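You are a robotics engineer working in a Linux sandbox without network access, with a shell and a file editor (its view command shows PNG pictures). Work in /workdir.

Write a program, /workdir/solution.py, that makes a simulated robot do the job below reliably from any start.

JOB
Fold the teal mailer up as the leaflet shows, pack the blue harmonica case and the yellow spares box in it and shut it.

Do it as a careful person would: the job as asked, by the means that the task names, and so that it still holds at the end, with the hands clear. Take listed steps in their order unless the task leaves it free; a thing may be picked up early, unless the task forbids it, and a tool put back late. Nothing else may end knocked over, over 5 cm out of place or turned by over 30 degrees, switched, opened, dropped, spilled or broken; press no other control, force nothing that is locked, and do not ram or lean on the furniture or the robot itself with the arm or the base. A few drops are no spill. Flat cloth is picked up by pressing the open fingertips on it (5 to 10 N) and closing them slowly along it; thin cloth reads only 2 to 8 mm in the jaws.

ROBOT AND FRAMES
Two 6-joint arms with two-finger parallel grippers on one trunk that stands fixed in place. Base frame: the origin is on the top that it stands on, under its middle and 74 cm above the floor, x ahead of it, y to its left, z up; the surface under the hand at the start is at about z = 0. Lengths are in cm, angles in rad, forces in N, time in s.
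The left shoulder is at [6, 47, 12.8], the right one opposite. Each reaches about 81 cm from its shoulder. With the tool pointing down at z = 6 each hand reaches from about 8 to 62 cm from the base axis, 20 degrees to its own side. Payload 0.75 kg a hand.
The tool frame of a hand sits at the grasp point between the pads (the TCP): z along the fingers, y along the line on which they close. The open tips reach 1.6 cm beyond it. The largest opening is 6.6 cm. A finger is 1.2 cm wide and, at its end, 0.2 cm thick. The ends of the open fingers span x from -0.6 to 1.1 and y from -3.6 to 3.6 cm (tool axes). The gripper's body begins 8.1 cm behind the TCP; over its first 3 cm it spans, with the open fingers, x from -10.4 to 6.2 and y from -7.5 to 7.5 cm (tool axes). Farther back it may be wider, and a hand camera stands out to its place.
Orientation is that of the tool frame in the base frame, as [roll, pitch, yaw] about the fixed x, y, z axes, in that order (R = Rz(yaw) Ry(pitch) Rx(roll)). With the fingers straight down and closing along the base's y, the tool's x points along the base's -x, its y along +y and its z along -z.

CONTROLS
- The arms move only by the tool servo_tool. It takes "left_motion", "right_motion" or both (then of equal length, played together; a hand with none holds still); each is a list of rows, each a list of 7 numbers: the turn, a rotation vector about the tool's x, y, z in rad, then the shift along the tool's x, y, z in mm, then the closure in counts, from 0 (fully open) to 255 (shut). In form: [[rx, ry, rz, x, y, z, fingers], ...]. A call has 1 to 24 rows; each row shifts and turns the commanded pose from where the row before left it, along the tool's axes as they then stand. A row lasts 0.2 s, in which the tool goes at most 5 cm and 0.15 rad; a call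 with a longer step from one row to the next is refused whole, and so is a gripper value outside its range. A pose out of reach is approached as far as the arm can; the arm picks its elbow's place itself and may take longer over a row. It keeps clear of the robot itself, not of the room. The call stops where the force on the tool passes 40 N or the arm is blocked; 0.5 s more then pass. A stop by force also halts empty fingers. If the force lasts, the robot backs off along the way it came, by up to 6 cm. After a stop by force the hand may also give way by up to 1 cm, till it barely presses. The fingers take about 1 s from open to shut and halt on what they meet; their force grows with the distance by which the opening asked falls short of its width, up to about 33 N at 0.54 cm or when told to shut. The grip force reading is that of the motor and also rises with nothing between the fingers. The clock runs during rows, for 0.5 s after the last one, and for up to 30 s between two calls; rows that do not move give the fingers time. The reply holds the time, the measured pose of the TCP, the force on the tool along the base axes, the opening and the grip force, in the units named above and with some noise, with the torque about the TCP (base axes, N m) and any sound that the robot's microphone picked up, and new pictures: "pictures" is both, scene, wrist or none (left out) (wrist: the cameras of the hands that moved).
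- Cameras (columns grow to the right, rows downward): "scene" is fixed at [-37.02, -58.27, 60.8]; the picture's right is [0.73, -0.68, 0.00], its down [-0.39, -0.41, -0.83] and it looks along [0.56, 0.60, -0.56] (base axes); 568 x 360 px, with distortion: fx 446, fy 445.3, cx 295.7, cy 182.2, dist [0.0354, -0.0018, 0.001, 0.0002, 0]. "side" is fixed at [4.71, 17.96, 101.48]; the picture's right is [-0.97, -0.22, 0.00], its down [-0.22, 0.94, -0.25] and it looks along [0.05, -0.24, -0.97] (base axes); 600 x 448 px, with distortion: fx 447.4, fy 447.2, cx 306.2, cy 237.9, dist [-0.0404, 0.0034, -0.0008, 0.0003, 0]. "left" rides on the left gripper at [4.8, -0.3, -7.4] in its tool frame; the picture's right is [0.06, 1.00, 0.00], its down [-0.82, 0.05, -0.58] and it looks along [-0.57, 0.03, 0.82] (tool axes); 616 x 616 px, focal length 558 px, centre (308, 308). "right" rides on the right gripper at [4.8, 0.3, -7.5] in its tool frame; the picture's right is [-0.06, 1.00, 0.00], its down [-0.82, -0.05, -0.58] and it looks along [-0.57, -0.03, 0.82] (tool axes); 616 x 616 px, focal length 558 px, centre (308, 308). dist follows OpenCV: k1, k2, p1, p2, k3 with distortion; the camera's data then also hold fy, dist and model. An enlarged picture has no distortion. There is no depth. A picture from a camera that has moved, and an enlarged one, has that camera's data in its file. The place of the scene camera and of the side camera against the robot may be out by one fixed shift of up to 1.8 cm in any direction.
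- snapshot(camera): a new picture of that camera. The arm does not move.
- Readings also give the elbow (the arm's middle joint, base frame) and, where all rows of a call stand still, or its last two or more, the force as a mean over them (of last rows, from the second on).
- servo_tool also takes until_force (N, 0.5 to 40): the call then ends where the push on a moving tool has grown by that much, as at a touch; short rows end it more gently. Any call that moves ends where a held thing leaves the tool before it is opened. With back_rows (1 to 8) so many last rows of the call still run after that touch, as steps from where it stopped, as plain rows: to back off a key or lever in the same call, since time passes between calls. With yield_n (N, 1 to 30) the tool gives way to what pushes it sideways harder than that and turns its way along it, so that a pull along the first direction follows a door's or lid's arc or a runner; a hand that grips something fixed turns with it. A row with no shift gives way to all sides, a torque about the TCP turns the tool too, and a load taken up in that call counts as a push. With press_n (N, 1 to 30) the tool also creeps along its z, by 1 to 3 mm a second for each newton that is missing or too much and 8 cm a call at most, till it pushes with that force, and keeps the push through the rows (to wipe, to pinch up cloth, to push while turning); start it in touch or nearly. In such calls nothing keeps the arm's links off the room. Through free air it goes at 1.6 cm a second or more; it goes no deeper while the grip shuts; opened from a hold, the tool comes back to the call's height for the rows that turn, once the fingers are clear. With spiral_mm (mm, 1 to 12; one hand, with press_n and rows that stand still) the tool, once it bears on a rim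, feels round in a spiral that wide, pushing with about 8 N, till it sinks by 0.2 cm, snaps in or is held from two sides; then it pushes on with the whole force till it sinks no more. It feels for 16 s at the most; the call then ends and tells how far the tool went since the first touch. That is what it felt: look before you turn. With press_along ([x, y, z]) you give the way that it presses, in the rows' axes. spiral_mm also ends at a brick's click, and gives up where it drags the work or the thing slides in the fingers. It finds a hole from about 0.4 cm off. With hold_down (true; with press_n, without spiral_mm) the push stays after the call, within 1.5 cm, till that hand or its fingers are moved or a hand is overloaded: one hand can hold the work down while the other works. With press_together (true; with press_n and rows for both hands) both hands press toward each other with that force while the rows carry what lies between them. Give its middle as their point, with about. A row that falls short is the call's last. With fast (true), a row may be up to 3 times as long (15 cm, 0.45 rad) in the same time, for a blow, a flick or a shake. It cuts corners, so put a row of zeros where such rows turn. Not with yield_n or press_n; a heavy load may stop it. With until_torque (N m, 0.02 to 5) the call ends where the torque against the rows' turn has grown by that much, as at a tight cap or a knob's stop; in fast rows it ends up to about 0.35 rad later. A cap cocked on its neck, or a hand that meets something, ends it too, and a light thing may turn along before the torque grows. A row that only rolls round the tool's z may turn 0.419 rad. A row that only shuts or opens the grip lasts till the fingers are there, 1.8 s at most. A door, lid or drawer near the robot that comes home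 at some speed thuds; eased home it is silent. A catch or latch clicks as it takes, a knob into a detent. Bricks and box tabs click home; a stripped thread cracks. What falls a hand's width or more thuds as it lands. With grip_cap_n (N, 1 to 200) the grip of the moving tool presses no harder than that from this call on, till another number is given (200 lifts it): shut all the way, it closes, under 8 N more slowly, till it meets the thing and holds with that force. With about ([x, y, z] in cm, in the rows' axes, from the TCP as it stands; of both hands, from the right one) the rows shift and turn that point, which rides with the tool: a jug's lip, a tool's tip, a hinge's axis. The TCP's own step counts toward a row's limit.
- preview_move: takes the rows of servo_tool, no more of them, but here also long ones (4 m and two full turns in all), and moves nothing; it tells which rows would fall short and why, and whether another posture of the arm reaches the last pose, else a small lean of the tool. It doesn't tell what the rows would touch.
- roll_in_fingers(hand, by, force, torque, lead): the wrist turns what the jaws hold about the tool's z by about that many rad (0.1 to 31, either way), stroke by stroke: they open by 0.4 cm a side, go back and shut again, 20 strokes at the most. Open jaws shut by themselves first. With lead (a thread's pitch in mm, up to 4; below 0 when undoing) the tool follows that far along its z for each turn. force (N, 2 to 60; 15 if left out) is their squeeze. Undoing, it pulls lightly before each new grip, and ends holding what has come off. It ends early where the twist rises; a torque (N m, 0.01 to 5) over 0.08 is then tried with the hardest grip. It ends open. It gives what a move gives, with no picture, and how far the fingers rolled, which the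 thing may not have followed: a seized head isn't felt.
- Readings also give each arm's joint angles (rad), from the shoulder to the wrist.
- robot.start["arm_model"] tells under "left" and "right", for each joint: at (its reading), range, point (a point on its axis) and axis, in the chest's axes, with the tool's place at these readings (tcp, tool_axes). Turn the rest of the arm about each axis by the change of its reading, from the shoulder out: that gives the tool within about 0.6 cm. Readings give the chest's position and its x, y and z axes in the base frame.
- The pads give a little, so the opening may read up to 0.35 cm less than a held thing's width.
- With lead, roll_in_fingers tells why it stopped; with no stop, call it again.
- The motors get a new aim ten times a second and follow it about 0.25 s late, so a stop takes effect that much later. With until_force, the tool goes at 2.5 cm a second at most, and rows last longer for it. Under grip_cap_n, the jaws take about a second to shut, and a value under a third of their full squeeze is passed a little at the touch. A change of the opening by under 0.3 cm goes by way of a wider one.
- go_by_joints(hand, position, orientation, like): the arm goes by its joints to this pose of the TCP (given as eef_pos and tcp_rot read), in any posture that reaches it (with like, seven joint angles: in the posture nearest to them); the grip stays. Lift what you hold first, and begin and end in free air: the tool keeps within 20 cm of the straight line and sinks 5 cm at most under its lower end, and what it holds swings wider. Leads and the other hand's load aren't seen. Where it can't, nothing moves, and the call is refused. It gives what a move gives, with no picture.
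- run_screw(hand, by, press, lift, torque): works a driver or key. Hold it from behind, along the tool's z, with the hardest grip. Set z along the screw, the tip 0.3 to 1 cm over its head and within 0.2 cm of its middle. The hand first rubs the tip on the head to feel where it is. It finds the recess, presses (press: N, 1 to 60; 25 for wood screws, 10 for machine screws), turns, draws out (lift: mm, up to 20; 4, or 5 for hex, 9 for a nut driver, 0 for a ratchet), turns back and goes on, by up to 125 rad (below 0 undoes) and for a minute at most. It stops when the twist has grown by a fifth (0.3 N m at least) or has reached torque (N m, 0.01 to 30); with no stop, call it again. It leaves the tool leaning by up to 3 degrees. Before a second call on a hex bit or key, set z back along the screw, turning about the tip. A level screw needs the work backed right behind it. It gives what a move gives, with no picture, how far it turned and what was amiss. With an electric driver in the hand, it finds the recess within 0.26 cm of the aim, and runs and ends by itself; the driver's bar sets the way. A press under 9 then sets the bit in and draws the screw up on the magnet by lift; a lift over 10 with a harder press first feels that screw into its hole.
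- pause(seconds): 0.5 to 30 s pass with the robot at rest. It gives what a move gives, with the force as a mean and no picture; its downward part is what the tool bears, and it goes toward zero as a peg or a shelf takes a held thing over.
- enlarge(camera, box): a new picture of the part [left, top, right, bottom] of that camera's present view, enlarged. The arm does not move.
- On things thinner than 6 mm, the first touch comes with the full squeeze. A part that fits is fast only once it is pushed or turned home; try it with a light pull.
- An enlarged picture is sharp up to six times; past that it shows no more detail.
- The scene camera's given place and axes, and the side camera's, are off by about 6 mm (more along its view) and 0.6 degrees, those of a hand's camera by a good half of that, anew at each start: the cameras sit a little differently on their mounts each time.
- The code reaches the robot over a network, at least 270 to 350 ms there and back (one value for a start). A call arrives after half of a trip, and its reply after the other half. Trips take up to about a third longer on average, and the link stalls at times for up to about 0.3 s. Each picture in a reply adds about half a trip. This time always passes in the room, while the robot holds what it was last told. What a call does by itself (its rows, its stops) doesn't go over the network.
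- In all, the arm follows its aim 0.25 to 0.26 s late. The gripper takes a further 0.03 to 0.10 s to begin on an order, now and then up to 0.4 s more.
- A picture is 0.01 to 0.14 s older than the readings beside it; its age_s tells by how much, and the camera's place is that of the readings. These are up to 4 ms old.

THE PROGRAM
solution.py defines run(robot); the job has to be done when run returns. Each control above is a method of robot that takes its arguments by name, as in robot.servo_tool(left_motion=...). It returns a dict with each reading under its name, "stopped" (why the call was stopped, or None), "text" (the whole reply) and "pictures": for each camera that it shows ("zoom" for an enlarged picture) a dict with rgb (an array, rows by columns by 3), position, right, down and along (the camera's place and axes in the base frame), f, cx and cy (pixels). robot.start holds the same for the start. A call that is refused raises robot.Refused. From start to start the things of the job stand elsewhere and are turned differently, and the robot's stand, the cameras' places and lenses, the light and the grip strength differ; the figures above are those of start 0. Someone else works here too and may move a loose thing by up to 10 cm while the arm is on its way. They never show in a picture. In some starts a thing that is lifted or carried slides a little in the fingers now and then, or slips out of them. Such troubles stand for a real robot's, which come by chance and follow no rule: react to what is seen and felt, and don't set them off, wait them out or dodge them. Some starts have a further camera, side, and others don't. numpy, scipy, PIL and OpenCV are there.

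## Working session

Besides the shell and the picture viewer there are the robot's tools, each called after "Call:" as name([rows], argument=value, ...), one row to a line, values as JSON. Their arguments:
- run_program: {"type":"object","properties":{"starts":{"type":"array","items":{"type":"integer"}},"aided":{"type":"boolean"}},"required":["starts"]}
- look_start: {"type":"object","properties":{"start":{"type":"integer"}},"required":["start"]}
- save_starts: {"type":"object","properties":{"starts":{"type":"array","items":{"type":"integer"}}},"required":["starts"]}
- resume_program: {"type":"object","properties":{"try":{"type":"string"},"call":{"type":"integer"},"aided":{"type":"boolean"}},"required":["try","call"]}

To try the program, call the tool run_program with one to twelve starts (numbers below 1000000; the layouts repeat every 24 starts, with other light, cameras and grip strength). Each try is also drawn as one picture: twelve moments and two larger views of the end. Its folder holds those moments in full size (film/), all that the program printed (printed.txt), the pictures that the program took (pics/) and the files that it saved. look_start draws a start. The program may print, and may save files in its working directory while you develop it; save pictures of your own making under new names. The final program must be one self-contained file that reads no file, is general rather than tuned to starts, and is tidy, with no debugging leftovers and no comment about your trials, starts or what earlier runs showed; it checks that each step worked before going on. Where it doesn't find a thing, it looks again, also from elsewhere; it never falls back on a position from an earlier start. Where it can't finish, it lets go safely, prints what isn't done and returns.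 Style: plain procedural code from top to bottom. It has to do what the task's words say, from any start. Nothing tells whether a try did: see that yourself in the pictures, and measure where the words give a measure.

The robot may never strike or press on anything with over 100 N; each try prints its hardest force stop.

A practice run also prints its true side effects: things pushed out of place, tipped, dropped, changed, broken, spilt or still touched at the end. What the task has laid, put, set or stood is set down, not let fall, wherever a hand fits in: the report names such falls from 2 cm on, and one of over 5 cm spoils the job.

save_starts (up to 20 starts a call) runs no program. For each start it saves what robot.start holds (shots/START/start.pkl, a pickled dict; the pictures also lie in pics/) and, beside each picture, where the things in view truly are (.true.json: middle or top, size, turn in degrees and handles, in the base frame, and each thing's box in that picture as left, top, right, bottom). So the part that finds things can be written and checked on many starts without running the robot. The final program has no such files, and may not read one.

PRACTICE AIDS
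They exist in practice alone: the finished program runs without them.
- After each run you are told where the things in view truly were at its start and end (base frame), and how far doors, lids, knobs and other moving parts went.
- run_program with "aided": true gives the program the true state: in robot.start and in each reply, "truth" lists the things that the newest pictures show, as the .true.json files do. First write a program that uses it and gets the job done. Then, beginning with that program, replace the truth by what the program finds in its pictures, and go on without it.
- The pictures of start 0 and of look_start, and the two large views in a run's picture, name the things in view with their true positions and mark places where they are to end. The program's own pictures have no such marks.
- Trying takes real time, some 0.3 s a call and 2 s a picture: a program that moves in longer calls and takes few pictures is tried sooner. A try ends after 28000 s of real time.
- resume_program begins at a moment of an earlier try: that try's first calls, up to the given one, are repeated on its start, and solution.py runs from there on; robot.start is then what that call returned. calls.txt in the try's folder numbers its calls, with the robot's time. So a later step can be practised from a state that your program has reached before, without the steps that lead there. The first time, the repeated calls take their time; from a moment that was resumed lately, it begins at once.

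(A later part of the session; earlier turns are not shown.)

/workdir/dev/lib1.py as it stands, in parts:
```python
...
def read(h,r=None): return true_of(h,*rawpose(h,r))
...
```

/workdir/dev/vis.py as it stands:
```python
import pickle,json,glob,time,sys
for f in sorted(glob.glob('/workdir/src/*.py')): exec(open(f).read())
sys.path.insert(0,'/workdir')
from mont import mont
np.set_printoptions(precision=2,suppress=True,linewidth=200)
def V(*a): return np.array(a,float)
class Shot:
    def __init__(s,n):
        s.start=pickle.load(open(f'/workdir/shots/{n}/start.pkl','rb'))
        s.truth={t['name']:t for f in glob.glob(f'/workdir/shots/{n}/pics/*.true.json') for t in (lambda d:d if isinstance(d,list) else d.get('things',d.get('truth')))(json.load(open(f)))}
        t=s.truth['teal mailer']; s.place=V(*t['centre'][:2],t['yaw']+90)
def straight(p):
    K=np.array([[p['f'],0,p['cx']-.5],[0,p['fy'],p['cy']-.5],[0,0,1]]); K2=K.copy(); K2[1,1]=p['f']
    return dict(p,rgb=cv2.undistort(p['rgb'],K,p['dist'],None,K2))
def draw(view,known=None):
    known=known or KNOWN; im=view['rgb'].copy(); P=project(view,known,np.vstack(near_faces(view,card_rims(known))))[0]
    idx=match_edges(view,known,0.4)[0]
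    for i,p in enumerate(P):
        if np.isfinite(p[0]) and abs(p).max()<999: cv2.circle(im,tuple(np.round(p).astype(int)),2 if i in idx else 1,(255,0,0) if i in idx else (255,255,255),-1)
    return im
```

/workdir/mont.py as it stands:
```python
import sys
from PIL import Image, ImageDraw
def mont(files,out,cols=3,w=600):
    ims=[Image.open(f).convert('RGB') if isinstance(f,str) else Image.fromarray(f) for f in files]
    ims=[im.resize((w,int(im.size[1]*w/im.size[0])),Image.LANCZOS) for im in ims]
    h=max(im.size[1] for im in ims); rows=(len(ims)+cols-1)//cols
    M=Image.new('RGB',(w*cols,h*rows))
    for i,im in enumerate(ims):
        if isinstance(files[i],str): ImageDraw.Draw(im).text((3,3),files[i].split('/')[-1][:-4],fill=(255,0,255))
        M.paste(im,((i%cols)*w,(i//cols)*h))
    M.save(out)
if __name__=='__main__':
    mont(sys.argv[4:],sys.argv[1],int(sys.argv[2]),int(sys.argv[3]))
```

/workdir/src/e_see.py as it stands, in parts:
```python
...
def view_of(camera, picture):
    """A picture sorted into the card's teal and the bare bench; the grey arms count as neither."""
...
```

View /workdir/runs/045_start2/film.png

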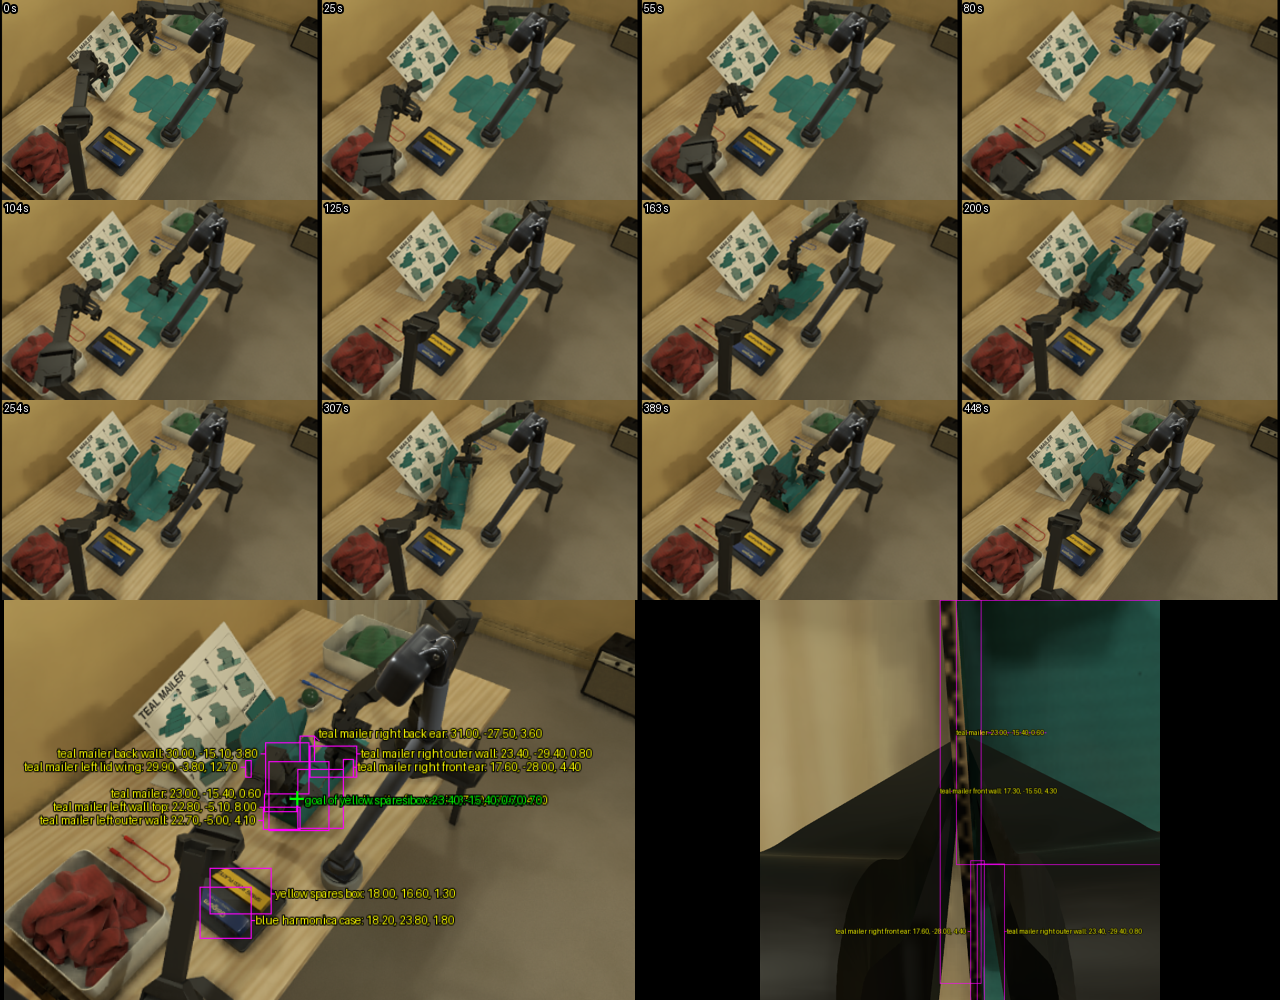

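```bash
cd /workdir && cat old/v1/dev/e15.py | sed -n '1,130p'
```

```text
def setup(robot):
    true_box()
    for h in HANDS: ARM[h]['zero']=DQ9[h]; take_over(h,OPEN)
    Rh=lean(-90,80,0)
    travel(robot,'left',aim_at(V(9,17,8),lean(90,65,90),OPEN))
    hold(robot,'right',(0,0),Rh)
    BOX['place']=V(9,-16,0)
    move(robot,{'right':[aim_at(V(0,0,0.35),Rh,OPEN,V(0,0,-11))]},speed=5)
    hold(robot,'right',(9.5,-5),Rh); see(robot)
ROLL={'back':90,'front':90}
def ear(wall,bw,e,phi,w=0,f=0,out=0):
    d=END[wall]; n=f'left {wall} ear'; folds=F(**{wall:bw,n:e}); R=panel_frames(folds)[n][0]@lean(90-d*phi,0,ROLL[wall])
    return at(aim_at(on_panel(n,folds,V(9*d,12.8,-0.25*abs(f)))-out*R[:,2],R,w,finger=f),folds)
def pinch_ear(robot,wall,phi,e=55):
    A=flap_aim((9,10),90,90); E=lambda *a:ear(wall,*a); f=-np.sign(lean(90,45,ROLL[wall])[2,1])
    grab(robot,'left',A,5.2,[E(0,e,0,3.5,f)]+[E(0,e,phi,w,f) for w in (3.5,2.5,1.5,0.6)]+[E(0,e,phi)]*3)
def back_up(robot):
    pinch_ear(robot,'back',40)
    travel(robot,'right',aim_at(V(12,-19,7),lean(-60,60,0)))
    move(robot,{'left':[ear('back',b,55-b/6.5,40) for b in range(5,66,5)]},speed=4); BOX['folds']['back']=65
def carry(robot):
    ROOM['leaflet']=(V(1,0),44.); wall='back'; E=lambda b:np.interp(b,[65,90,110,130,150],[0,-15,-32,-45,-50])
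    BOX['place']=place=V(27.3,-18,6); BOX['folds'].update({'back':65,'left back ear':45})
    move(robot,{'left':[ear('back',65,45,40)]+[ear('back',65,e,40) for e in range(40,-1,-5)],'right':[shifted('right',V(0,-2,6))]},speed=8)
    move(robot,{'left':[ear(wall,x,E(x),40) for x in range(68,161,4)]},speed=5); BOX['folds'].update({wall:143,'left back ear':-40}); BOX['place']=place+V(-2.8,0.6,-11); see(robot)
    P=lambda a,up=0:at(aim_at(on_panel(wall,{wall:a},V(HALF_U+5.8,-4,-0.25))+V(0,0,up),lean(-60,65,-30)),F(**{wall:a}))
    travel(robot,'right',P(141,2)); move(robot,{'right':[P(157)]},speed=3); zoom(robot); robot.pause(seconds=2)
    move(robot,{'right':[P(143,3)]},speed=6); hold(robot,'right',(1,-17.3),lean(-55,52,0),11,0)
    BOX['place']=place+V(-1,0.2,-4)
    move(robot,{'left':[ear(wall,x,E(x),40) for x in range(152,127,-4)]},speed=5,grip_cap_n=10); zoom(robot)
    move(robot,{'left':[ear(wall,x,E(x),40) for x in range(124,107,-4)]},speed=5,grip_cap_n=4); zoom(robot)
    move(robot,{'left':[ear(wall,x,E(x),40,w) for x,w in ((106,0.6),(102,1),(98,1.5),(94,2),(90,3),(90,4))]+[ear(wall,90,-15,40,4,out=5)]},speed=5,grip_cap_n=200)
    BOX['folds'].update({wall:86,'left back ear':-10}); BOX['place']=place+V(-3,0.6,-11); see(robot)
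def front_lift(robot):
    R=lean(88,40,0); A=lambda u,v,z,F=0:aim_at(V(u,v,z),R,OPEN,V(0,0,-F))
    move(robot,{'left':[A(4.5,13,3.5),A(3.3,9.8,0.9)]},speed=6); settle(robot,'left',within=0.3)
    move(robot,{'left':[A(2.5,9.8,0.7),A(2.5,9.8,0.35),A(2.5,9.8,0.35,11)]},speed=3); see(robot)
    for k in range(3):
        ok=pry(robot,'right',flap_aim((-HALF_U,7.5),180,90),WALL); see(robot)
        if ok: break
    BOX['folds']['front']=23
def front_up(robot):
    def P(a,force=0,out=0):
        R=lean(240,65,120); b=max(a,95); E=lambda a:V(-cosd(a),0,sind(a))
        return at(aim_at(V(-HALF_U,7,0.15)+WALL*E(a)-1.2*E(b)+(0.3+out)*E(b-90),R,0,force*E(a+90)),F(front=max(a,28)))
    hold(robot,'left',(0,16.6),lean(90,48,0),11); see(robot)
    travel(robot,'right',P(30,out=2))
    move(robot,{'right':[P(12,out=0.7)]},speed=6); settle(robot,'right',within=0.3)
    assert move(robot,{'right':[P(a) for a in range(20,151,5)]},speed=6); zoom(robot)
    move(robot,{'right':[P(150,force=12)]}); robot.pause(seconds=6); zoom(robot)
    move(robot,{'right':[P(a) for a in range(150,84,-10)]+[P(80,out=1.5)]},speed=8); BOX['folds'].update({'front':87,'left front ear':0}); see(robot)
def hold_front(robot,h):
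    s=SIDE[h]; A=lambda z,w,du=0:aim_at(V(-HALF_U+du,s*5.5,z),lean(s*90,70,180),w)
    travel(robot,h,A(9.5,3.5,-0.6)); move(robot,{h:[A(5,3.5,-0.4),A(4.8,3.5)]},speed=6); settle(robot,h,within=0.2)
    move(robot,{h:[A(4.8,w) for w in (2.5,1.5,0.6,0,0)]+[A(4.6,0)]}); BOX['folds']['front']=90; see(robot); assert width(h,1)>0.1
SWEEP={'left back':[[70, 45, -40], [90, 40, -15], [95, 45, 0], [95, 50, 20], [120, 50, 10], [140, 50, -10]],
       'left front':[[135, 65, 30], [130, 55, 35], [145, 50, 10], [130, 50, 35], [120, 50, 45], [120, 60, 55]]}
def sweep_aim(side,wall,e,l=3.9,up=0):
    d=END[wall]; n=f'{side} {wall} ear'; f=dict(BOX['folds']); f[n]=e
    R=lean(*[np.interp(e,[-30,5,40,75,110,150],c) for c in zip(*SWEEP[f'{side} {wall}'])])
    return at(aim_at(on_panel(n,f,V(d*(HALF_U+np.interp(e,[-30,35,95],[2,2,3.5])),SIDE[side]*(EAR_V+l),-0.5))+V(0,0,up),R),f if e>0 else F())
def sweep(robot,side,wall):
    S=lambda *a,**k:sweep_aim(side,wall,*a,**k)
    travel(robot,side,S(-50 if (side,wall)==('right','front') else -35))
    move(robot,{side:[S(e) for e in range(-30,71,10)]},speed=6); zoom(robot)
    move(robot,{side:[S(e) for e in range(80,151,10)]},speed=6); robot.pause(seconds=3); zoom(robot)
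    move(robot,{side:[S(e) for e in range(140,59,-20)]},speed=8); BOX['folds'][f'{side} {wall} ear']=80; see(robot)
def left_ears(robot):
    hold_front(robot,'right'); travel(robot,'left',aim_at(V(2,22,8),lean(75,55,0)))
    BOX['place']=V(23,-18,0); move(robot,{'right':[aim_at(V(-HALF_U,-5.5,4.6),lean(-90,70,180))]},speed=5); settle(robot,'right'); see(robot)
    sweep(robot,'left','back'); sweep(robot,'left','front')
def raise_side(robot):
    h='left'; s=1; A=flap_aim((-3,s*18.3),s*90,s*90)
    def W(o,i,w=0,f=0,out=0):
        fo=F(**{h+' outer':o,h+' top':i/2,h+' inner':i/2}); R=lean(s*90,o+i,s*90)
        return at(aim_at(on_panel(h+' inner',fo,V(-3,s*23.1,-0.25*f))-out*R[:,2],R,w,finger=-f*np.sign(R[2,1])),fo)
    grab(robot,h,A,7.35,[W(0,50,w,1) for w in (3.5,2.5,1.5,0.6)]+[W(0,50)]*3); zoom(robot)
    move(robot,{h:[W(o,50-0.5*o) for o in range(5,71,5)]+[W(70,15)]*5},speed=6); zoom(robot)
    move(robot,{h:[W(60,18),W(50,20),W(45,22)]+[W(45,22,2.5)]*3+[W(45,22,2.5,out=4)]},speed=6); BOX['folds'].update({h+' outer':38,h+' top':20,h+' inner':0}); see(robot)
def nudge(robot):
    def N(wall,a):
        h,v,R={'back':(11.5,10.5,lean(60,40,-50)),'front':(6.3,7,lean(165,63,40))}[wall]
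        return at(aim_at(on_panel(wall,{wall:a},V(END[wall]*(HALF_U+h),v,-0.45)),R),F(**{wall:max(a,75)}))
    for wall in ['back']:
        travel(robot,'left',N(wall,58)); move(robot,{'left':[N(wall,a) for a in (75,92)]},speed=4); zoom(robot); move(robot,{'left':[N(wall,70)]},speed=6); BOX['folds'][wall]=86
    see(robot)
def roll_aim(h,o,b,l=4.3,off=0.25,zo=3.1):
    s=SIDE[h]; top=min(0.6*b,70); fo=F(**{h+' outer':o,h+' top':top,h+' inner':b-top}); p=on_panel(h+' inner',fo,V(-1.5,s*(18.3+l),-off))
    dv,dz=10.55-s*p[1],p[2]-zo
    el,w=(np.interp(o+b,[50,110,150,185],[64,52,52,47]),OPEN) if b<100 else (np.degrees(np.arctan2(dv,dz)),min(OPEN,np.hypot(dv,dz)-0.2))
    R=lean(s*90,el,-s*90)
    return at(aim_at(p,R,w,finger=-np.sign(R[1,1]*s)),fo)
def roll1(robot):
    h='left'; A=lambda *a,**k:roll_aim(h,*a,**k)
    travel(robot,h,A(30,20,off=1))
    move(robot,{h:[A(o,20) for o in range(40,91,10)]+[A(90,b) for b in range(30,101,10)]},speed=5); zoom(robot)
def roll2(robot):
    h='left'; s=1; A=lambda *a,**k:roll_aim(h,*a,**k)
    for bs in ((110,120,130,140),(146,152,158),(162,)):
        move(robot,{h:[A(90,b) for b in bs]},speed=2)
    zoom(robot)
    def C(el,w,z=1.3,shut=False):
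        R=lean(s*90,el,-s*90); a=aim_at(V(-1.3,s*10.6,z),R,w,finger=np.sign(R[1,1]*s)); return a[0],a[1],0 if shut else w,a[3]
    move(robot,{h:[C(75,OPEN,3.1)]*2+[C(90,OPEN,3.1),C(90,OPEN)]},speed=5); zoom(robot)
    for ws in ((5.5,4.5,3.5),(2.5,1.8)):
        move(robot,{h:[C(90,w) for w in ws]},speed=2); zoom(robot)
    move(robot,{h:[C(90,0.9,shut=True)]*2},speed=2); zoom(robot)
    move(robot,{h:[C(97,0.9,0.9,shut=True)]*2},speed=2); zoom(robot)
    move(robot,{h:[C(90,0.9,0.9,shut=True)]*2},speed=2); zoom(robot)
    move(robot,{h:[shifted(h,V(0,0,0),5)]*3}); BOX['folds'].update({h+' outer':90,h+' top':90,h+' inner':90}); see(robot)

SWEEP['right back']=[[-100, 45, 40], [-90, 35, 10], [-85, 35, 10], [-100, 35, 0], [-110, 35, -15], [-120, 35, -15]]
SWEEP['right front']=[[-85, 45, 15], [-85, 40, 5], [-90, 40, -15], [-90, 40, -10], [-95, 35, -20], [-85, 32, -30]]
def wall_grip(h,w=0,z=1.3,F=0): s=SIDE[h]; return aim_at(V(-1.3,s*10.0,z),lean(s*90,90,-s*90),w,V(0,0,-F))
def slide(robot,h,place):
    BOX['place']=V(*place); move(robot,{h:[wall_grip(h)]},speed=8); settle(robot,h,within=0.3); move(robot,{h:[wall_grip(h,F=4)]})
def to_left(robot):
    BOX['folds'].update({'left outer':90,'left top':90,'left inner':90})
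    move(robot,{'left':[wall_grip('left',3)]+[wall_grip('left')]*4,'right':[shifted('right',V(0,0,0),3.5)]*4+[shifted('right',V(0,-2,7),3.5)]})
    slide(robot,'left',(26,-3,6)); see(robot)
def right_ears(robot):
    sweep(robot,'right','back'); sweep(robot,'right','front')
def lift_side(robot,h):
    s=SIDE[h]; A=flap_aim((-3,s*18.3),s*90,s*90)
    def W(o,i,w=0,f=0,out=0):
        fo=F(**{h+' outer':o,h+' top':i/2,h+' inner':i/2}); R=lean(s*90,o+i,s*90)
        return at(aim_at(on_panel(h+' inner',fo,V(-3,s*23.1,-0.25*f))-out*R[:,2],R,w,finger=-f*np.sign(R[2,1])),fo)
    grab(robot,h,A,7.35,[W(0,50,w,1) for w in (3.5,2.5,1.5,0.6)]+[W(0,50)]*3); zoom(robot)
    move(robot,{h:[W(o,50-0.5*o) for o in range(5,71,5)]+[W(70,15)]*5},speed=6); zoom(robot)
    move(robot,{h:[W(60,18),W(50,20),W(45,22)]+[W(45,22,2.5)]*3+[W(45,22,2.5,out=4)]},speed=6); BOX['folds'].update({h+' outer':38,h+' top':20,h+' inner':0}); see(robot)
```

```bash
cd /workdir && grep -hE "stopped in|out of reach" runs/045_start*/printed.txt | sed -E 's/.*(stopped in|right hand out|left hand out)/\1/' | sort | uniq | cut -c1-600; grep -v '^$' runs/045_start6/printed.txt | cut -c1-200 | sed -n '20,60p'
```

```text
right hand out of reach, approached as far as the arm can: row 22 (row 22: joint 6 at its end (1 is at the shoulder); short by 0.7 cm and 0.017 rad)
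stopped in row 10 (right hand): the force on the tool passed its limit at 41 N (the readings are from after the stop); the commanded pose is now the measured one
stopped in row 2 (right hand): the force on the tool passed its limit at 59 N (the readings are from after the stop); the commanded pose is now the measured one
stopped in row 3 (right hand): the force on the tool passed its limit at 40 N (the readings are from after the stop); the commanded pose is now the measured one
stopped in row 3 (right hand): the force on the tool passed its limit at 45 N (the readings are from after the stop); the commanded pose is now the measured one
33 t=78.8 park/travel:452 | l -12.8 41.5 19.0 e -0 0 0 F 0 -2 -7 w 6.60 
SEE20 find_mailer:749 [13.0 -20.5 -37.3] d 0.0 1.4 -1.3 err 0.4 0.0 -0.3 fit 1257 1280
  CAL left [ 0.33 -0.03  0.04 -0.65 -1.2   0.19  0.05 -0.01 -0.06] [ 0.06 -0.09  0.39  0.28 -0.05 -0.05]
  CAL right [-0.59  0.17 -0.47  1.56 -0.72  0.95 -0.07 -0.01 -0.07] [-0.32 -0.58 -0.21  0.01  0.1   0.14]
=== mark find_mailer at call 37
38 t=87.6 approach/travel:452 | r 7.6 -0.2 2.8 e 1 -2 -2 F 2 2 7 w 6.60 
SEE23 square_up/approach:669 [13.0 -20.4 -37.3] d 0.0 0.0 -0.0 err 0.4 0.1 -0.3 fit 374 396
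43 t=91.0 square_up/approach:671 | r 7.5 -0.2 2.7 e -0 -2 -3 F 1 0 6 w 6.60 
44 t=92.1 pin/travel:452 | r 7.4 -0.1 1.3 e -1 -1 -2 F 2 2 8 w 6.60 
45 t=93.5 square_up/pin:763 | r 7.4 -0.1 0.4 e -1 -1 0 F 1 1 35 w 6.60 
46 t=94.9 square_up/slide:767 | r 6.8 0.5 0.4 e 66 -47 0 F -0 -0 -1 w 6.60 stopped in row 3 (right hand): the force on the tool passed its limit at 40 N (the readings are from after the stop); the com
SEE28 square_up/slide:769 [12.8 -19.8 -35.5] d 3.8 -3.3 -35.5 err 0.4 0.1 -0.5 fit 370 388
51 t=98.1 slide/anchor:231 | r 7.3 -0.1 0.4 e 0 0 0 F -1 1 -0 w 6.60 
52 t=100.5 square_up/slide:767 | r 0.9 4.6 0.4 e 0 -0 0 F -2 -9 7 w 6.60 
SEE31 square_up/slide:769 [11.6 -13.8 -31.5] d 2.6 2.7 -31.5 err 0.5 0.1 -0.5 fit 370 396
57 t=104.5 square_up/slide:767 | r 3.7 -0.4 0.4 e -0 2 0 F 0 -7 2 w 6.58 
SEE33 square_up/slide:769 [11.1 -14.3 -31.1] d 2.1 2.2 -31.1 err 0.5 0.1 -0.1 fit 367 386
62 t=108.6 square_up/slide:767 | r 2.4 -0.8 0.4 e -2 2 0 F -3 -11 2 w 6.58 
SEE35 square_up/slide:769 [11.0 -14.8 -30.8] d 2.0 1.7 -30.8 err 0.4 0.1 0.2 fit 387 404
FAILED the blank does not slide
Traceback (most recent call last):
  File "solution.py", line 1375, in run
    f(robot)
    ~^^^^^^^
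  File "solution.py", line 824, in square_up
    need(np.all(np.abs(KNOWN['place'] - place) < (3, 3, 12)), 'the blank does not slide')
    ~~~~^^^^^^^^^^^^^^^^^^^^^^^^^^^^^^^^^^^^^^^^^^^^^^^^^^^^^^^^^^^^^^^^^^^^^^^^^^^^^^^^^
  File "solution.py", line 28, in need
    raise Failed(trouble)
<run_path>.Failed: the blank does not slide
```

```bash
cd /workdir && cat > /tmp/s.py <<'E'
import pickle,numpy as np
np.set_printoptions(precision=2,suppress=True,linewidth=200)
for run,ns in (('045_start2',range(145,161)),('045_start2',range(84,94)),('045_start9',range(52,56)),('045_start9',range(68,73))):
    L=pickle.load(open(f'runs/{run}/log.pkl','rb'))
    print(run)
    for e in L:
        if 'r' in e and e['n'] in ns:
            r=e['r']; print(e['n'],e['tag'][-25:],'L',np.array(r['left_eef_pos']),np.array(r['left_ft_force']),'R',np.array(r['right_eef_pos']),np.array(r['right_ft_force']))
print([k for k in r])
print(r['text'])
E
python3 - < /tmp/s.py
```

```text
045_start2
145 ise_front_wall/travel:452 L [26.33 -0.64  1.8 ] [0.9 0.7 0.7] R [ 17.96 -16.35   5.57] [-4.7 -9.2  1.7]
146 raise_front_wall:894 L [26.32 -0.65  1.8 ] [1.1 0.1 1.1] R [ 17.75 -16.54   4.8 ] [1.7 0.6 6.2]
147 ise_front_wall/settle:323 L [26.3  -0.65  1.8 ] [0.4 0.6 0.7] R [ 17.69 -16.71   4.89] [ 3.9 11.6 -5.5]
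148 ise_front_wall/settle:323 L [26.29 -0.65  1.8 ] [ 1.3  0.7 -0.1] R [ 17.91 -16.68   5.2 ] [-0.8  2.  -9.8]
149 raise_front_wall:896 L [26.57 -0.54  1.83] [1.6 1.8 1.8] R [ 27.22 -10.58   5.36] [-10.7 -13.9  10.3]
154 travel/anchor:231 L [26.42 -0.59  1.83] [1.8 1.  1.7] R [ 27.37 -10.46   5.22] [4.6 1.1 7.3]
155 uild_left_wall/travel:452 L [26.34 -0.63  1.84] [1.  0.8 1.6] R [ 22.68 -14.68  15.64] [ 6.7 11.9  0. ]
156 uild_left_wall/travel:452 L [26.29 -0.65  1.83] [1.1 0.6 1.2] R [ 30.4  -23.45  10.29] [-9.2 -5.5  0.6]
157 build_left_wall:1005 L [26.28 -0.65  1.84] [1.1 1.8 1.8] R [ 30.91 -23.44   5.98] [-8.8 -6.2  2. ]
158 build_left_wall:1007 L [26.27 -0.65  1.84] [0.6 1.2 0.9] R [ 31.01 -23.44   5.9 ] [-0.7 -3.6 11.5]
159 uild_left_wall/travel:451 L [26.69 -1.28  5.17] [-0.6  0.7 -8.4] R [ 31.   -23.43   5.9 ] [-1.1 -3.4 10.9]
160 uild_left_wall/travel:452 L [23.35  4.69 12.15] [-3.1 11.  -0.2] R [ 30.99 -23.41   5.9 ] [-0.5 -3.4 10.9]
045_start2
84 raise_back_wall/pin:763 L [27.57 -6.12  4.88] [-0.2 -0.6  8.3] R [ 26.96 -36.12   1.98] [  1.1 -10.2  38.4]
85 raise_back_wall:861 L [30.42 -5.34  5.18] [-8.  11.5  3.3] R [ 26.96 -36.11   1.98] [ 1.6 -9.  38.7]
86 raise_back_wall:862 L [31.15 -4.72  4.65] [-1.8 -3.8  4.4] R [ 26.96 -36.1    1.97] [ 0.7 -8.7 38.7]
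87 raise_back_wall:864 L [32.08 -2.01  5.39] [-9.  11.5  2.6] R [ 26.94 -36.06   2.11] [-3.3  1.   2.1]
92 ise_front_wall/anchor:231 L [32.05 -2.14  5.35] [-3.4  2.7 -1.8] R [ 26.94 -36.06   2.1 ] [-0.7 -1.2  2. ]
93 raise_front_wall:879 L [29.66 -6.98  2.76] [-3.9 19.4 14. ] R [ 26.95 -36.17   2.05] [-0.2 -1.5  4.1]
045_start9
52 pin/travel:452 L [27.14 19.16 20.54] [-0.7  2.3 -0.7] R [ 19.51 -21.13   3.25] [1.4 1.2 7.4]
53 raise_back_wall/pin:763 L [27.14 19.16 20.53] [ 1.1 -0.6  1.7] R [ 19.56 -21.11   2.31] [ 0.  -2.2  3.9]
54 aise_back_wall/travel:452 L [20.27  1.71  9.86] [-4.2 13.5 -0.8] R [ 19.56 -21.07   2.33] [-1.1 -1.2  3. ]
045_start9
68 ack_wall/pick_up_flap:805 L [20.59 -4.34  4.63] [-4.2 15.2  3.4] R [ 19.55 -21.08   2.36] [-0.7 -1.4  1.7]
69 ack_wall/pick_up_flap:806 L [21.49 -4.31  4.13] [ 11.3 -18.7  -0.3] R [ 19.56 -21.07   2.37] [ 0.  -1.2  1.6]
70 travel/anchor:231 L [21.48 -4.29  4.14] [  8.5 -15.    0.6] R [ 19.57 -21.07   2.38] [ 2.3  0.2 -1.3]
71 aise_back_wall/travel:452 L [21.47 -4.26  4.15] [  7.8 -12.1  -0.2] R [ 21.83 -35.44   8.57] [0.  0.6 5.1]
72 raise_back_wall:842 L [16.24 -3.06  5.74] [  3.7 -15.6  -2. ] R [ 21.78 -35.53   8.52] [-1.1  2.4  2.7]
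['stopped', 'text', 'clock', 'left_eef_pos', 'left_tcp_rot', 'left_ft_force', 'left_torque', 'left_width', 'left_grip_force', 'left_joint angles', 'left_elbow', 'right_eef_pos', 'right_tcp_rot', 'right_ft_force', 'right_torque', 'right_width', 'right_grip_force', 'right_joint angles', 'right_elbow', "left joints allow a turn about the tool's z of", 'chest position', 'chest axes', 'stops so far', 'truth', 'pictures']
clock: 141.4
left_eef_pos: [16.24, -3.06, 5.74]
left_tcp_rot: [-2.761, 0.512, 2.59]
left_ft_force: [3.7, -15.6, -2.0]
left_torque: [0.21, 0.28, 0.2]
left_width: 0.25
left_grip_force: 21.5
left_joint angles: [1.408, 0.321, 0.0, 1.873, -0.3, 0.342, 1.007]
left_elbow: [8.41, 32.08, 39.39]
right_eef_pos: [21.78, -35.53, 8.52]
right_tcp_rot: [-3.133, 0.518, -1.12]
right_ft_force: [-1.1, 2.4, 2.7]
right_torque: [-0.18, -0.31, -0.11]
right_width: 6.61
right_grip_force: 0.2
right_joint angles: [0.126, -0.344, 0.0, 2.525, 0.534, 1.187, -2.155]
right_elbow: [1.51, -47.6, 43.1]
left joints allow a turn about the tool's z of: [4.014, -2.094]
chest position: [-0.01, -0.01, 12.8]
chest axes: [[1.0, 0.0, 0.0], [0.0, 1.0, 0.0], [0.0, 0.0, 1.0]]
stops so far: 1, the hardest at 45 N
```

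```bash
cd /workdir && cat > /tmp/s.py <<'E'
exec(open('dev/vis.py').read())
L=pickle.load(open('runs/045_start22/log.pkl','rb'))
e=[e for e in L if e.get('fit')=='calibrate'][0]
ims=[]
for k in (0,2,6,8,-4,-1):
    v=e['args'][0][k]; rgb=cv2.imdecode(v['rgb'],1)
    w=view_of('scene',dict(v,rgb=rgb)); o=rgb.copy(); o[w['bare']]=(255,0,0); o[w['teal']]=(0,255,0)
    ims.append(np.vstack([cv2.resize(rgb,(260,260)),cv2.resize(o,(260,260))])); print(v['camera'])
cv2.imwrite('v/a.png',np.hstack(ims)[...,::-1])
for n in range(24):
    s=Shot(n); out=''
    for c,p in s.start['pictures'].items():
        im=cv2.GaussianBlur(p['rgb'].astype(np.float32),(0,0),1).reshape(-1,3); r,g,b=im.T
        m=(r>g)&(g>b); m&=r>np.percentile(r[m],50); w=np.median(im[m],0)
        d=(r+g+b<0.35*w.sum())&(r+g+b>40)&(abs(g-r)<0.1*(g+r)); dk=np.median(im[d],0)
        out+=f" {c[:2]} {w.astype(int)} {(w[0]-w[2])/(w[0]+w[2]+60):.2f} {w[0]/w[1]:.2f} dk {(dk[0]-dk[2])/(dk[0]+dk[2]):.2f}|"
    print(n,out)
E
python3 - < /tmp/s.py
```

```text
right
right
left
left
scene
side
0  sc [126 109  66] 0.24 1.15 dk 0.21| ri [159 142 109] 0.15 1.13 dk 0.28| le [169 146  96] 0.22 1.16 dk 0.28| si [146 119  74] 0.26 1.22 dk 0.21|
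1  sc [166 143  91] 0.24 1.16 dk 0.19| ri [213 198 166] 0.11 1.08 dk 0.20| le [204 173 118] 0.23 1.18 dk 0.21| si [189 162 111] 0.22 1.17 dk 0.16|
2  sc [150 126  81] 0.23 1.19 dk 0.16| ri [161 152 123] 0.11 1.06 dk 0.27| le [151 124  78] 0.25 1.22 dk 0.32| si [159 130  88] 0.23 1.22 dk 0.18|
3  sc [176 152 106] 0.20 1.15 dk 0.18| ri [181 181 159] 0.06 1.00 dk 0.16| le [148 124  82] 0.23 1.19 dk 0.27| si [161 136  94] 0.21 1.18 dk 0.15|
4  sc [158 134  78] 0.27 1.19 dk 0.23| ri [165 152 115] 0.15 1.09 dk 0.31| le [131 108  68] 0.24 1.21 dk 0.34| si [145 125  82] 0.22 1.15 dk 0.14|
5  sc [158 133  91] 0.22 1.19 dk 0.11| ri [136 125  89] 0.16 1.09 dk 0.24| le [127 104  69] 0.23 1.23 dk 0.30| si [166 141  96] 0.22 1.17 dk 0.13|
6  sc [133 111  64] 0.27 1.20 dk 0.23| ri [155 139 106] 0.15 1.11 dk 0.30| le [153 138  92] 0.20 1.11 dk 0.31| si [153 130  83] 0.24 1.18 dk 0.16|
7  sc [135 117  81] 0.19 1.15 dk 0.16| ri [166 137  91] 0.24 1.22 dk 0.25| le [178 164 130] 0.13 1.09 dk 0.26| si [144 121  79] 0.23 1.19 dk 0.15|
8  sc [160 136  87] 0.24 1.18 dk 0.20| ri [196 172 137] 0.15 1.14 dk 0.25| le [176 150  98] 0.23 1.17 dk 0.26| si [136 111  76] 0.22 1.23 dk 0.19|
9  sc [151 132  87] 0.21 1.14 dk 0.14| ri [188 164 124] 0.17 1.15 dk 0.32| le [156 134  85] 0.24 1.16 dk 0.30| si [182 164 112] 0.20 1.11 dk 0.14|
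10  sc [179 151  95] 0.25 1.19 dk 0.17| ri [203 186 155] 0.12 1.09 dk 0.23| le [192 160 106] 0.24 1.20 dk 0.26| si [173 148 101] 0.22 1.17 dk 0.17|
11  sc [135 118  81] 0.20 1.14 dk 0.20| ri [163 152 124] 0.11 1.07 dk 0.25| le [157 143  99] 0.18 1.10 dk 0.22| si [156 139  95] 0.19 1.12 dk 0.09|
12  sc [151 121  83] 0.23 1.24 dk 0.19| ri [197 189 156] 0.10 1.04 dk 0.21| le [179 146  95] 0.25 1.22 dk 0.27| si [169 144  93] 0.24 1.17 dk 0.18|
13  sc [179 159 107] 0.21 1.13 dk 0.25| ri [189 167 120] 0.19 1.13 dk 0.30| le [182 175 142] 0.10 1.04 dk 0.21| si [170 153 102] 0.20 1.11 dk 0.23|
14  sc [146 125  88] 0.20 1.17 dk 0.16| ri [173 162 129] 0.12 1.07 dk 0.27| le [161 139  92] 0.22 1.16 dk 0.25| si [158 139  95] 0.20 1.14 dk 0.18|
15  sc [176 152  91] 0.26 1.16 dk 0.22| ri [184 178 144] 0.10 1.04 dk 0.23| le [202 178 119] 0.22 1.13 dk 0.27| si [158 135  93] 0.21 1.17 dk 0.18|
16  sc [147 128  85] 0.21 1.15 dk 0.20| ri [171 148  99] 0.22 1.16 dk 0.25| le [166 148 102] 0.19 1.12 dk 0.28| si [136 114  72] 0.24 1.19 dk 0.18|
17  sc [163 130  76] 0.29 1.25 dk 0.20| ri [155 136  91] 0.21 1.14 dk 0.24| le [163 152 122] 0.12 1.08 dk 0.29| si [155 133  87] 0.23 1.17 dk 0.16|
18  sc [154 135  88] 0.22 1.14 dk 0.17| ri [147 137 111] 0.11 1.08 dk 0.23| le [162 146  98] 0.20 1.11 dk 0.23| si [160 130  87] 0.24 1.23 dk 0.18|
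19  sc [163 136  88] 0.24 1.20 dk 0.17| ri [181 175 147] 0.09 1.03 dk 0.21| le [162 151 103] 0.18 1.08 dk 0.18| si [159 139  92] 0.21 1.14 dk 0.17|
20  sc [152 127  77] 0.26 1.20 dk 0.18| ri [121 104  67] 0.22 1.16 dk 0.33| le [179 160 109] 0.20 1.12 dk 0.29| si [145 121  74] 0.26 1.20 dk 0.17|
21  sc [139 118  82] 0.20 1.18 dk 0.18| ri [180 171 147] 0.09 1.05 dk 0.21| le [133 116  77] 0.21 1.15 dk 0.23| si [147 118  79] 0.24 1.25 dk 0.23|
22  sc [182 156  99] 0.24 1.17 dk 0.22| ri [136 122  83] 0.19 1.12 dk 0.26| le [146 122  78] 0.24 1.20 dk 0.17| si [160 137  92] 0.22 1.16 dk 0.12|
23  sc [145 119  77] 0.24 1.21 dk 0.25| ri [190 176 147] 0.11 1.08 dk 0.24| le [158 133  89] 0.22 1.19 dk 0.29| si [172 149 102] 0.21 1.15 dk 0.13|
```

View /workdir/v/a.png

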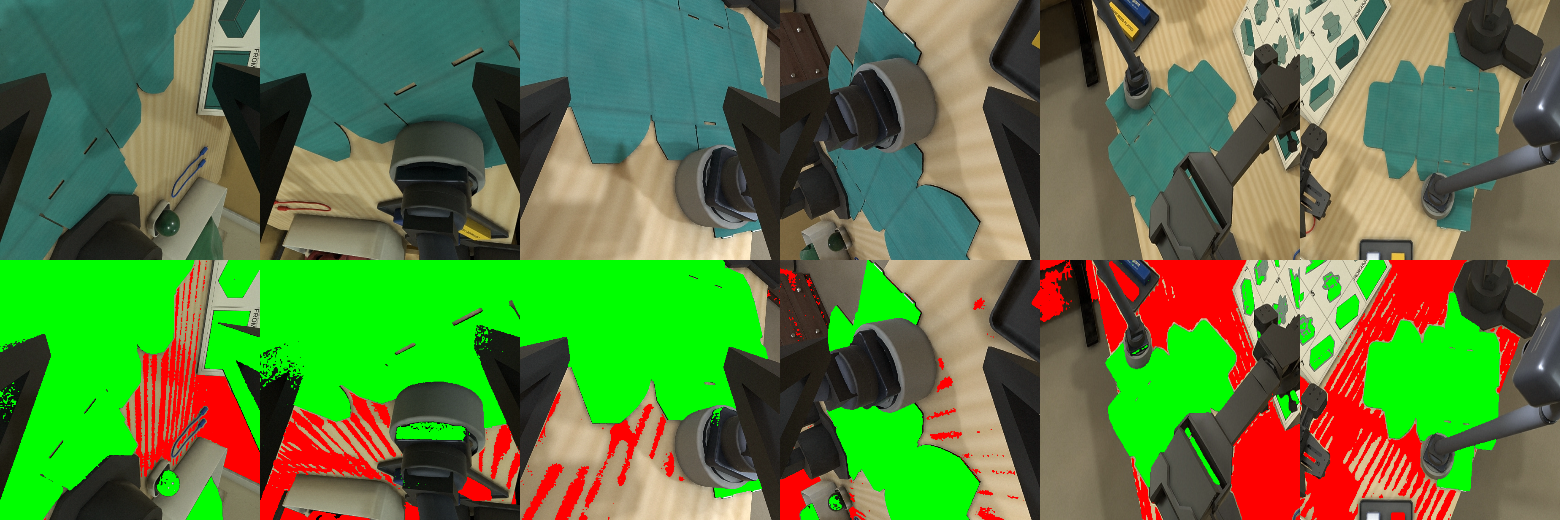

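```bash
cd /workdir && cat > /tmp/s.py <<'E'
exec(open('dev/vis.py').read())
rows=[]
for run in ('045_start22','045_start9','045_start2','045_start6'):
    L=pickle.load(open(f'runs/{run}/log.pkl','rb'))
    e=[e for e in L if e.get('fit')=='calibrate'][0]; ims=[]
    for cam in ('left','right','scene','side'):
        H=np.zeros((140,256))
        for v in e['args'][0]:
            if v['camera']!=cam: continue
            r,g,b=cv2.GaussianBlur(cv2.imdecode(v['rgb'],1).astype(np.float32),(0,0),1).transpose(2,0,1); m=r>g
            H+=np.histogram2d((r-b)[m],r[m],(np.arange(-20,121),np.arange(257)))[0]
        im=cv2.cvtColor((255-255*np.log1p(H/20)/np.log1p(H/20).max()).astype(np.uint8),cv2.COLOR_GRAY2BGR)
        for r in range(0,256,3):
            im[int(20+0.175*(2*r+60)/1.175),r]=(0,0,255); im[20+50,r]=(255,0,0)
        ims.append(im[::-1])
    rows.append(np.hstack(ims))
cv2.imwrite('v/a.png',cv2.resize(np.vstack(rows),None,None,1.3,1.3))
E
python3 - < /tmp/s.py
```

```text
(no output)
```

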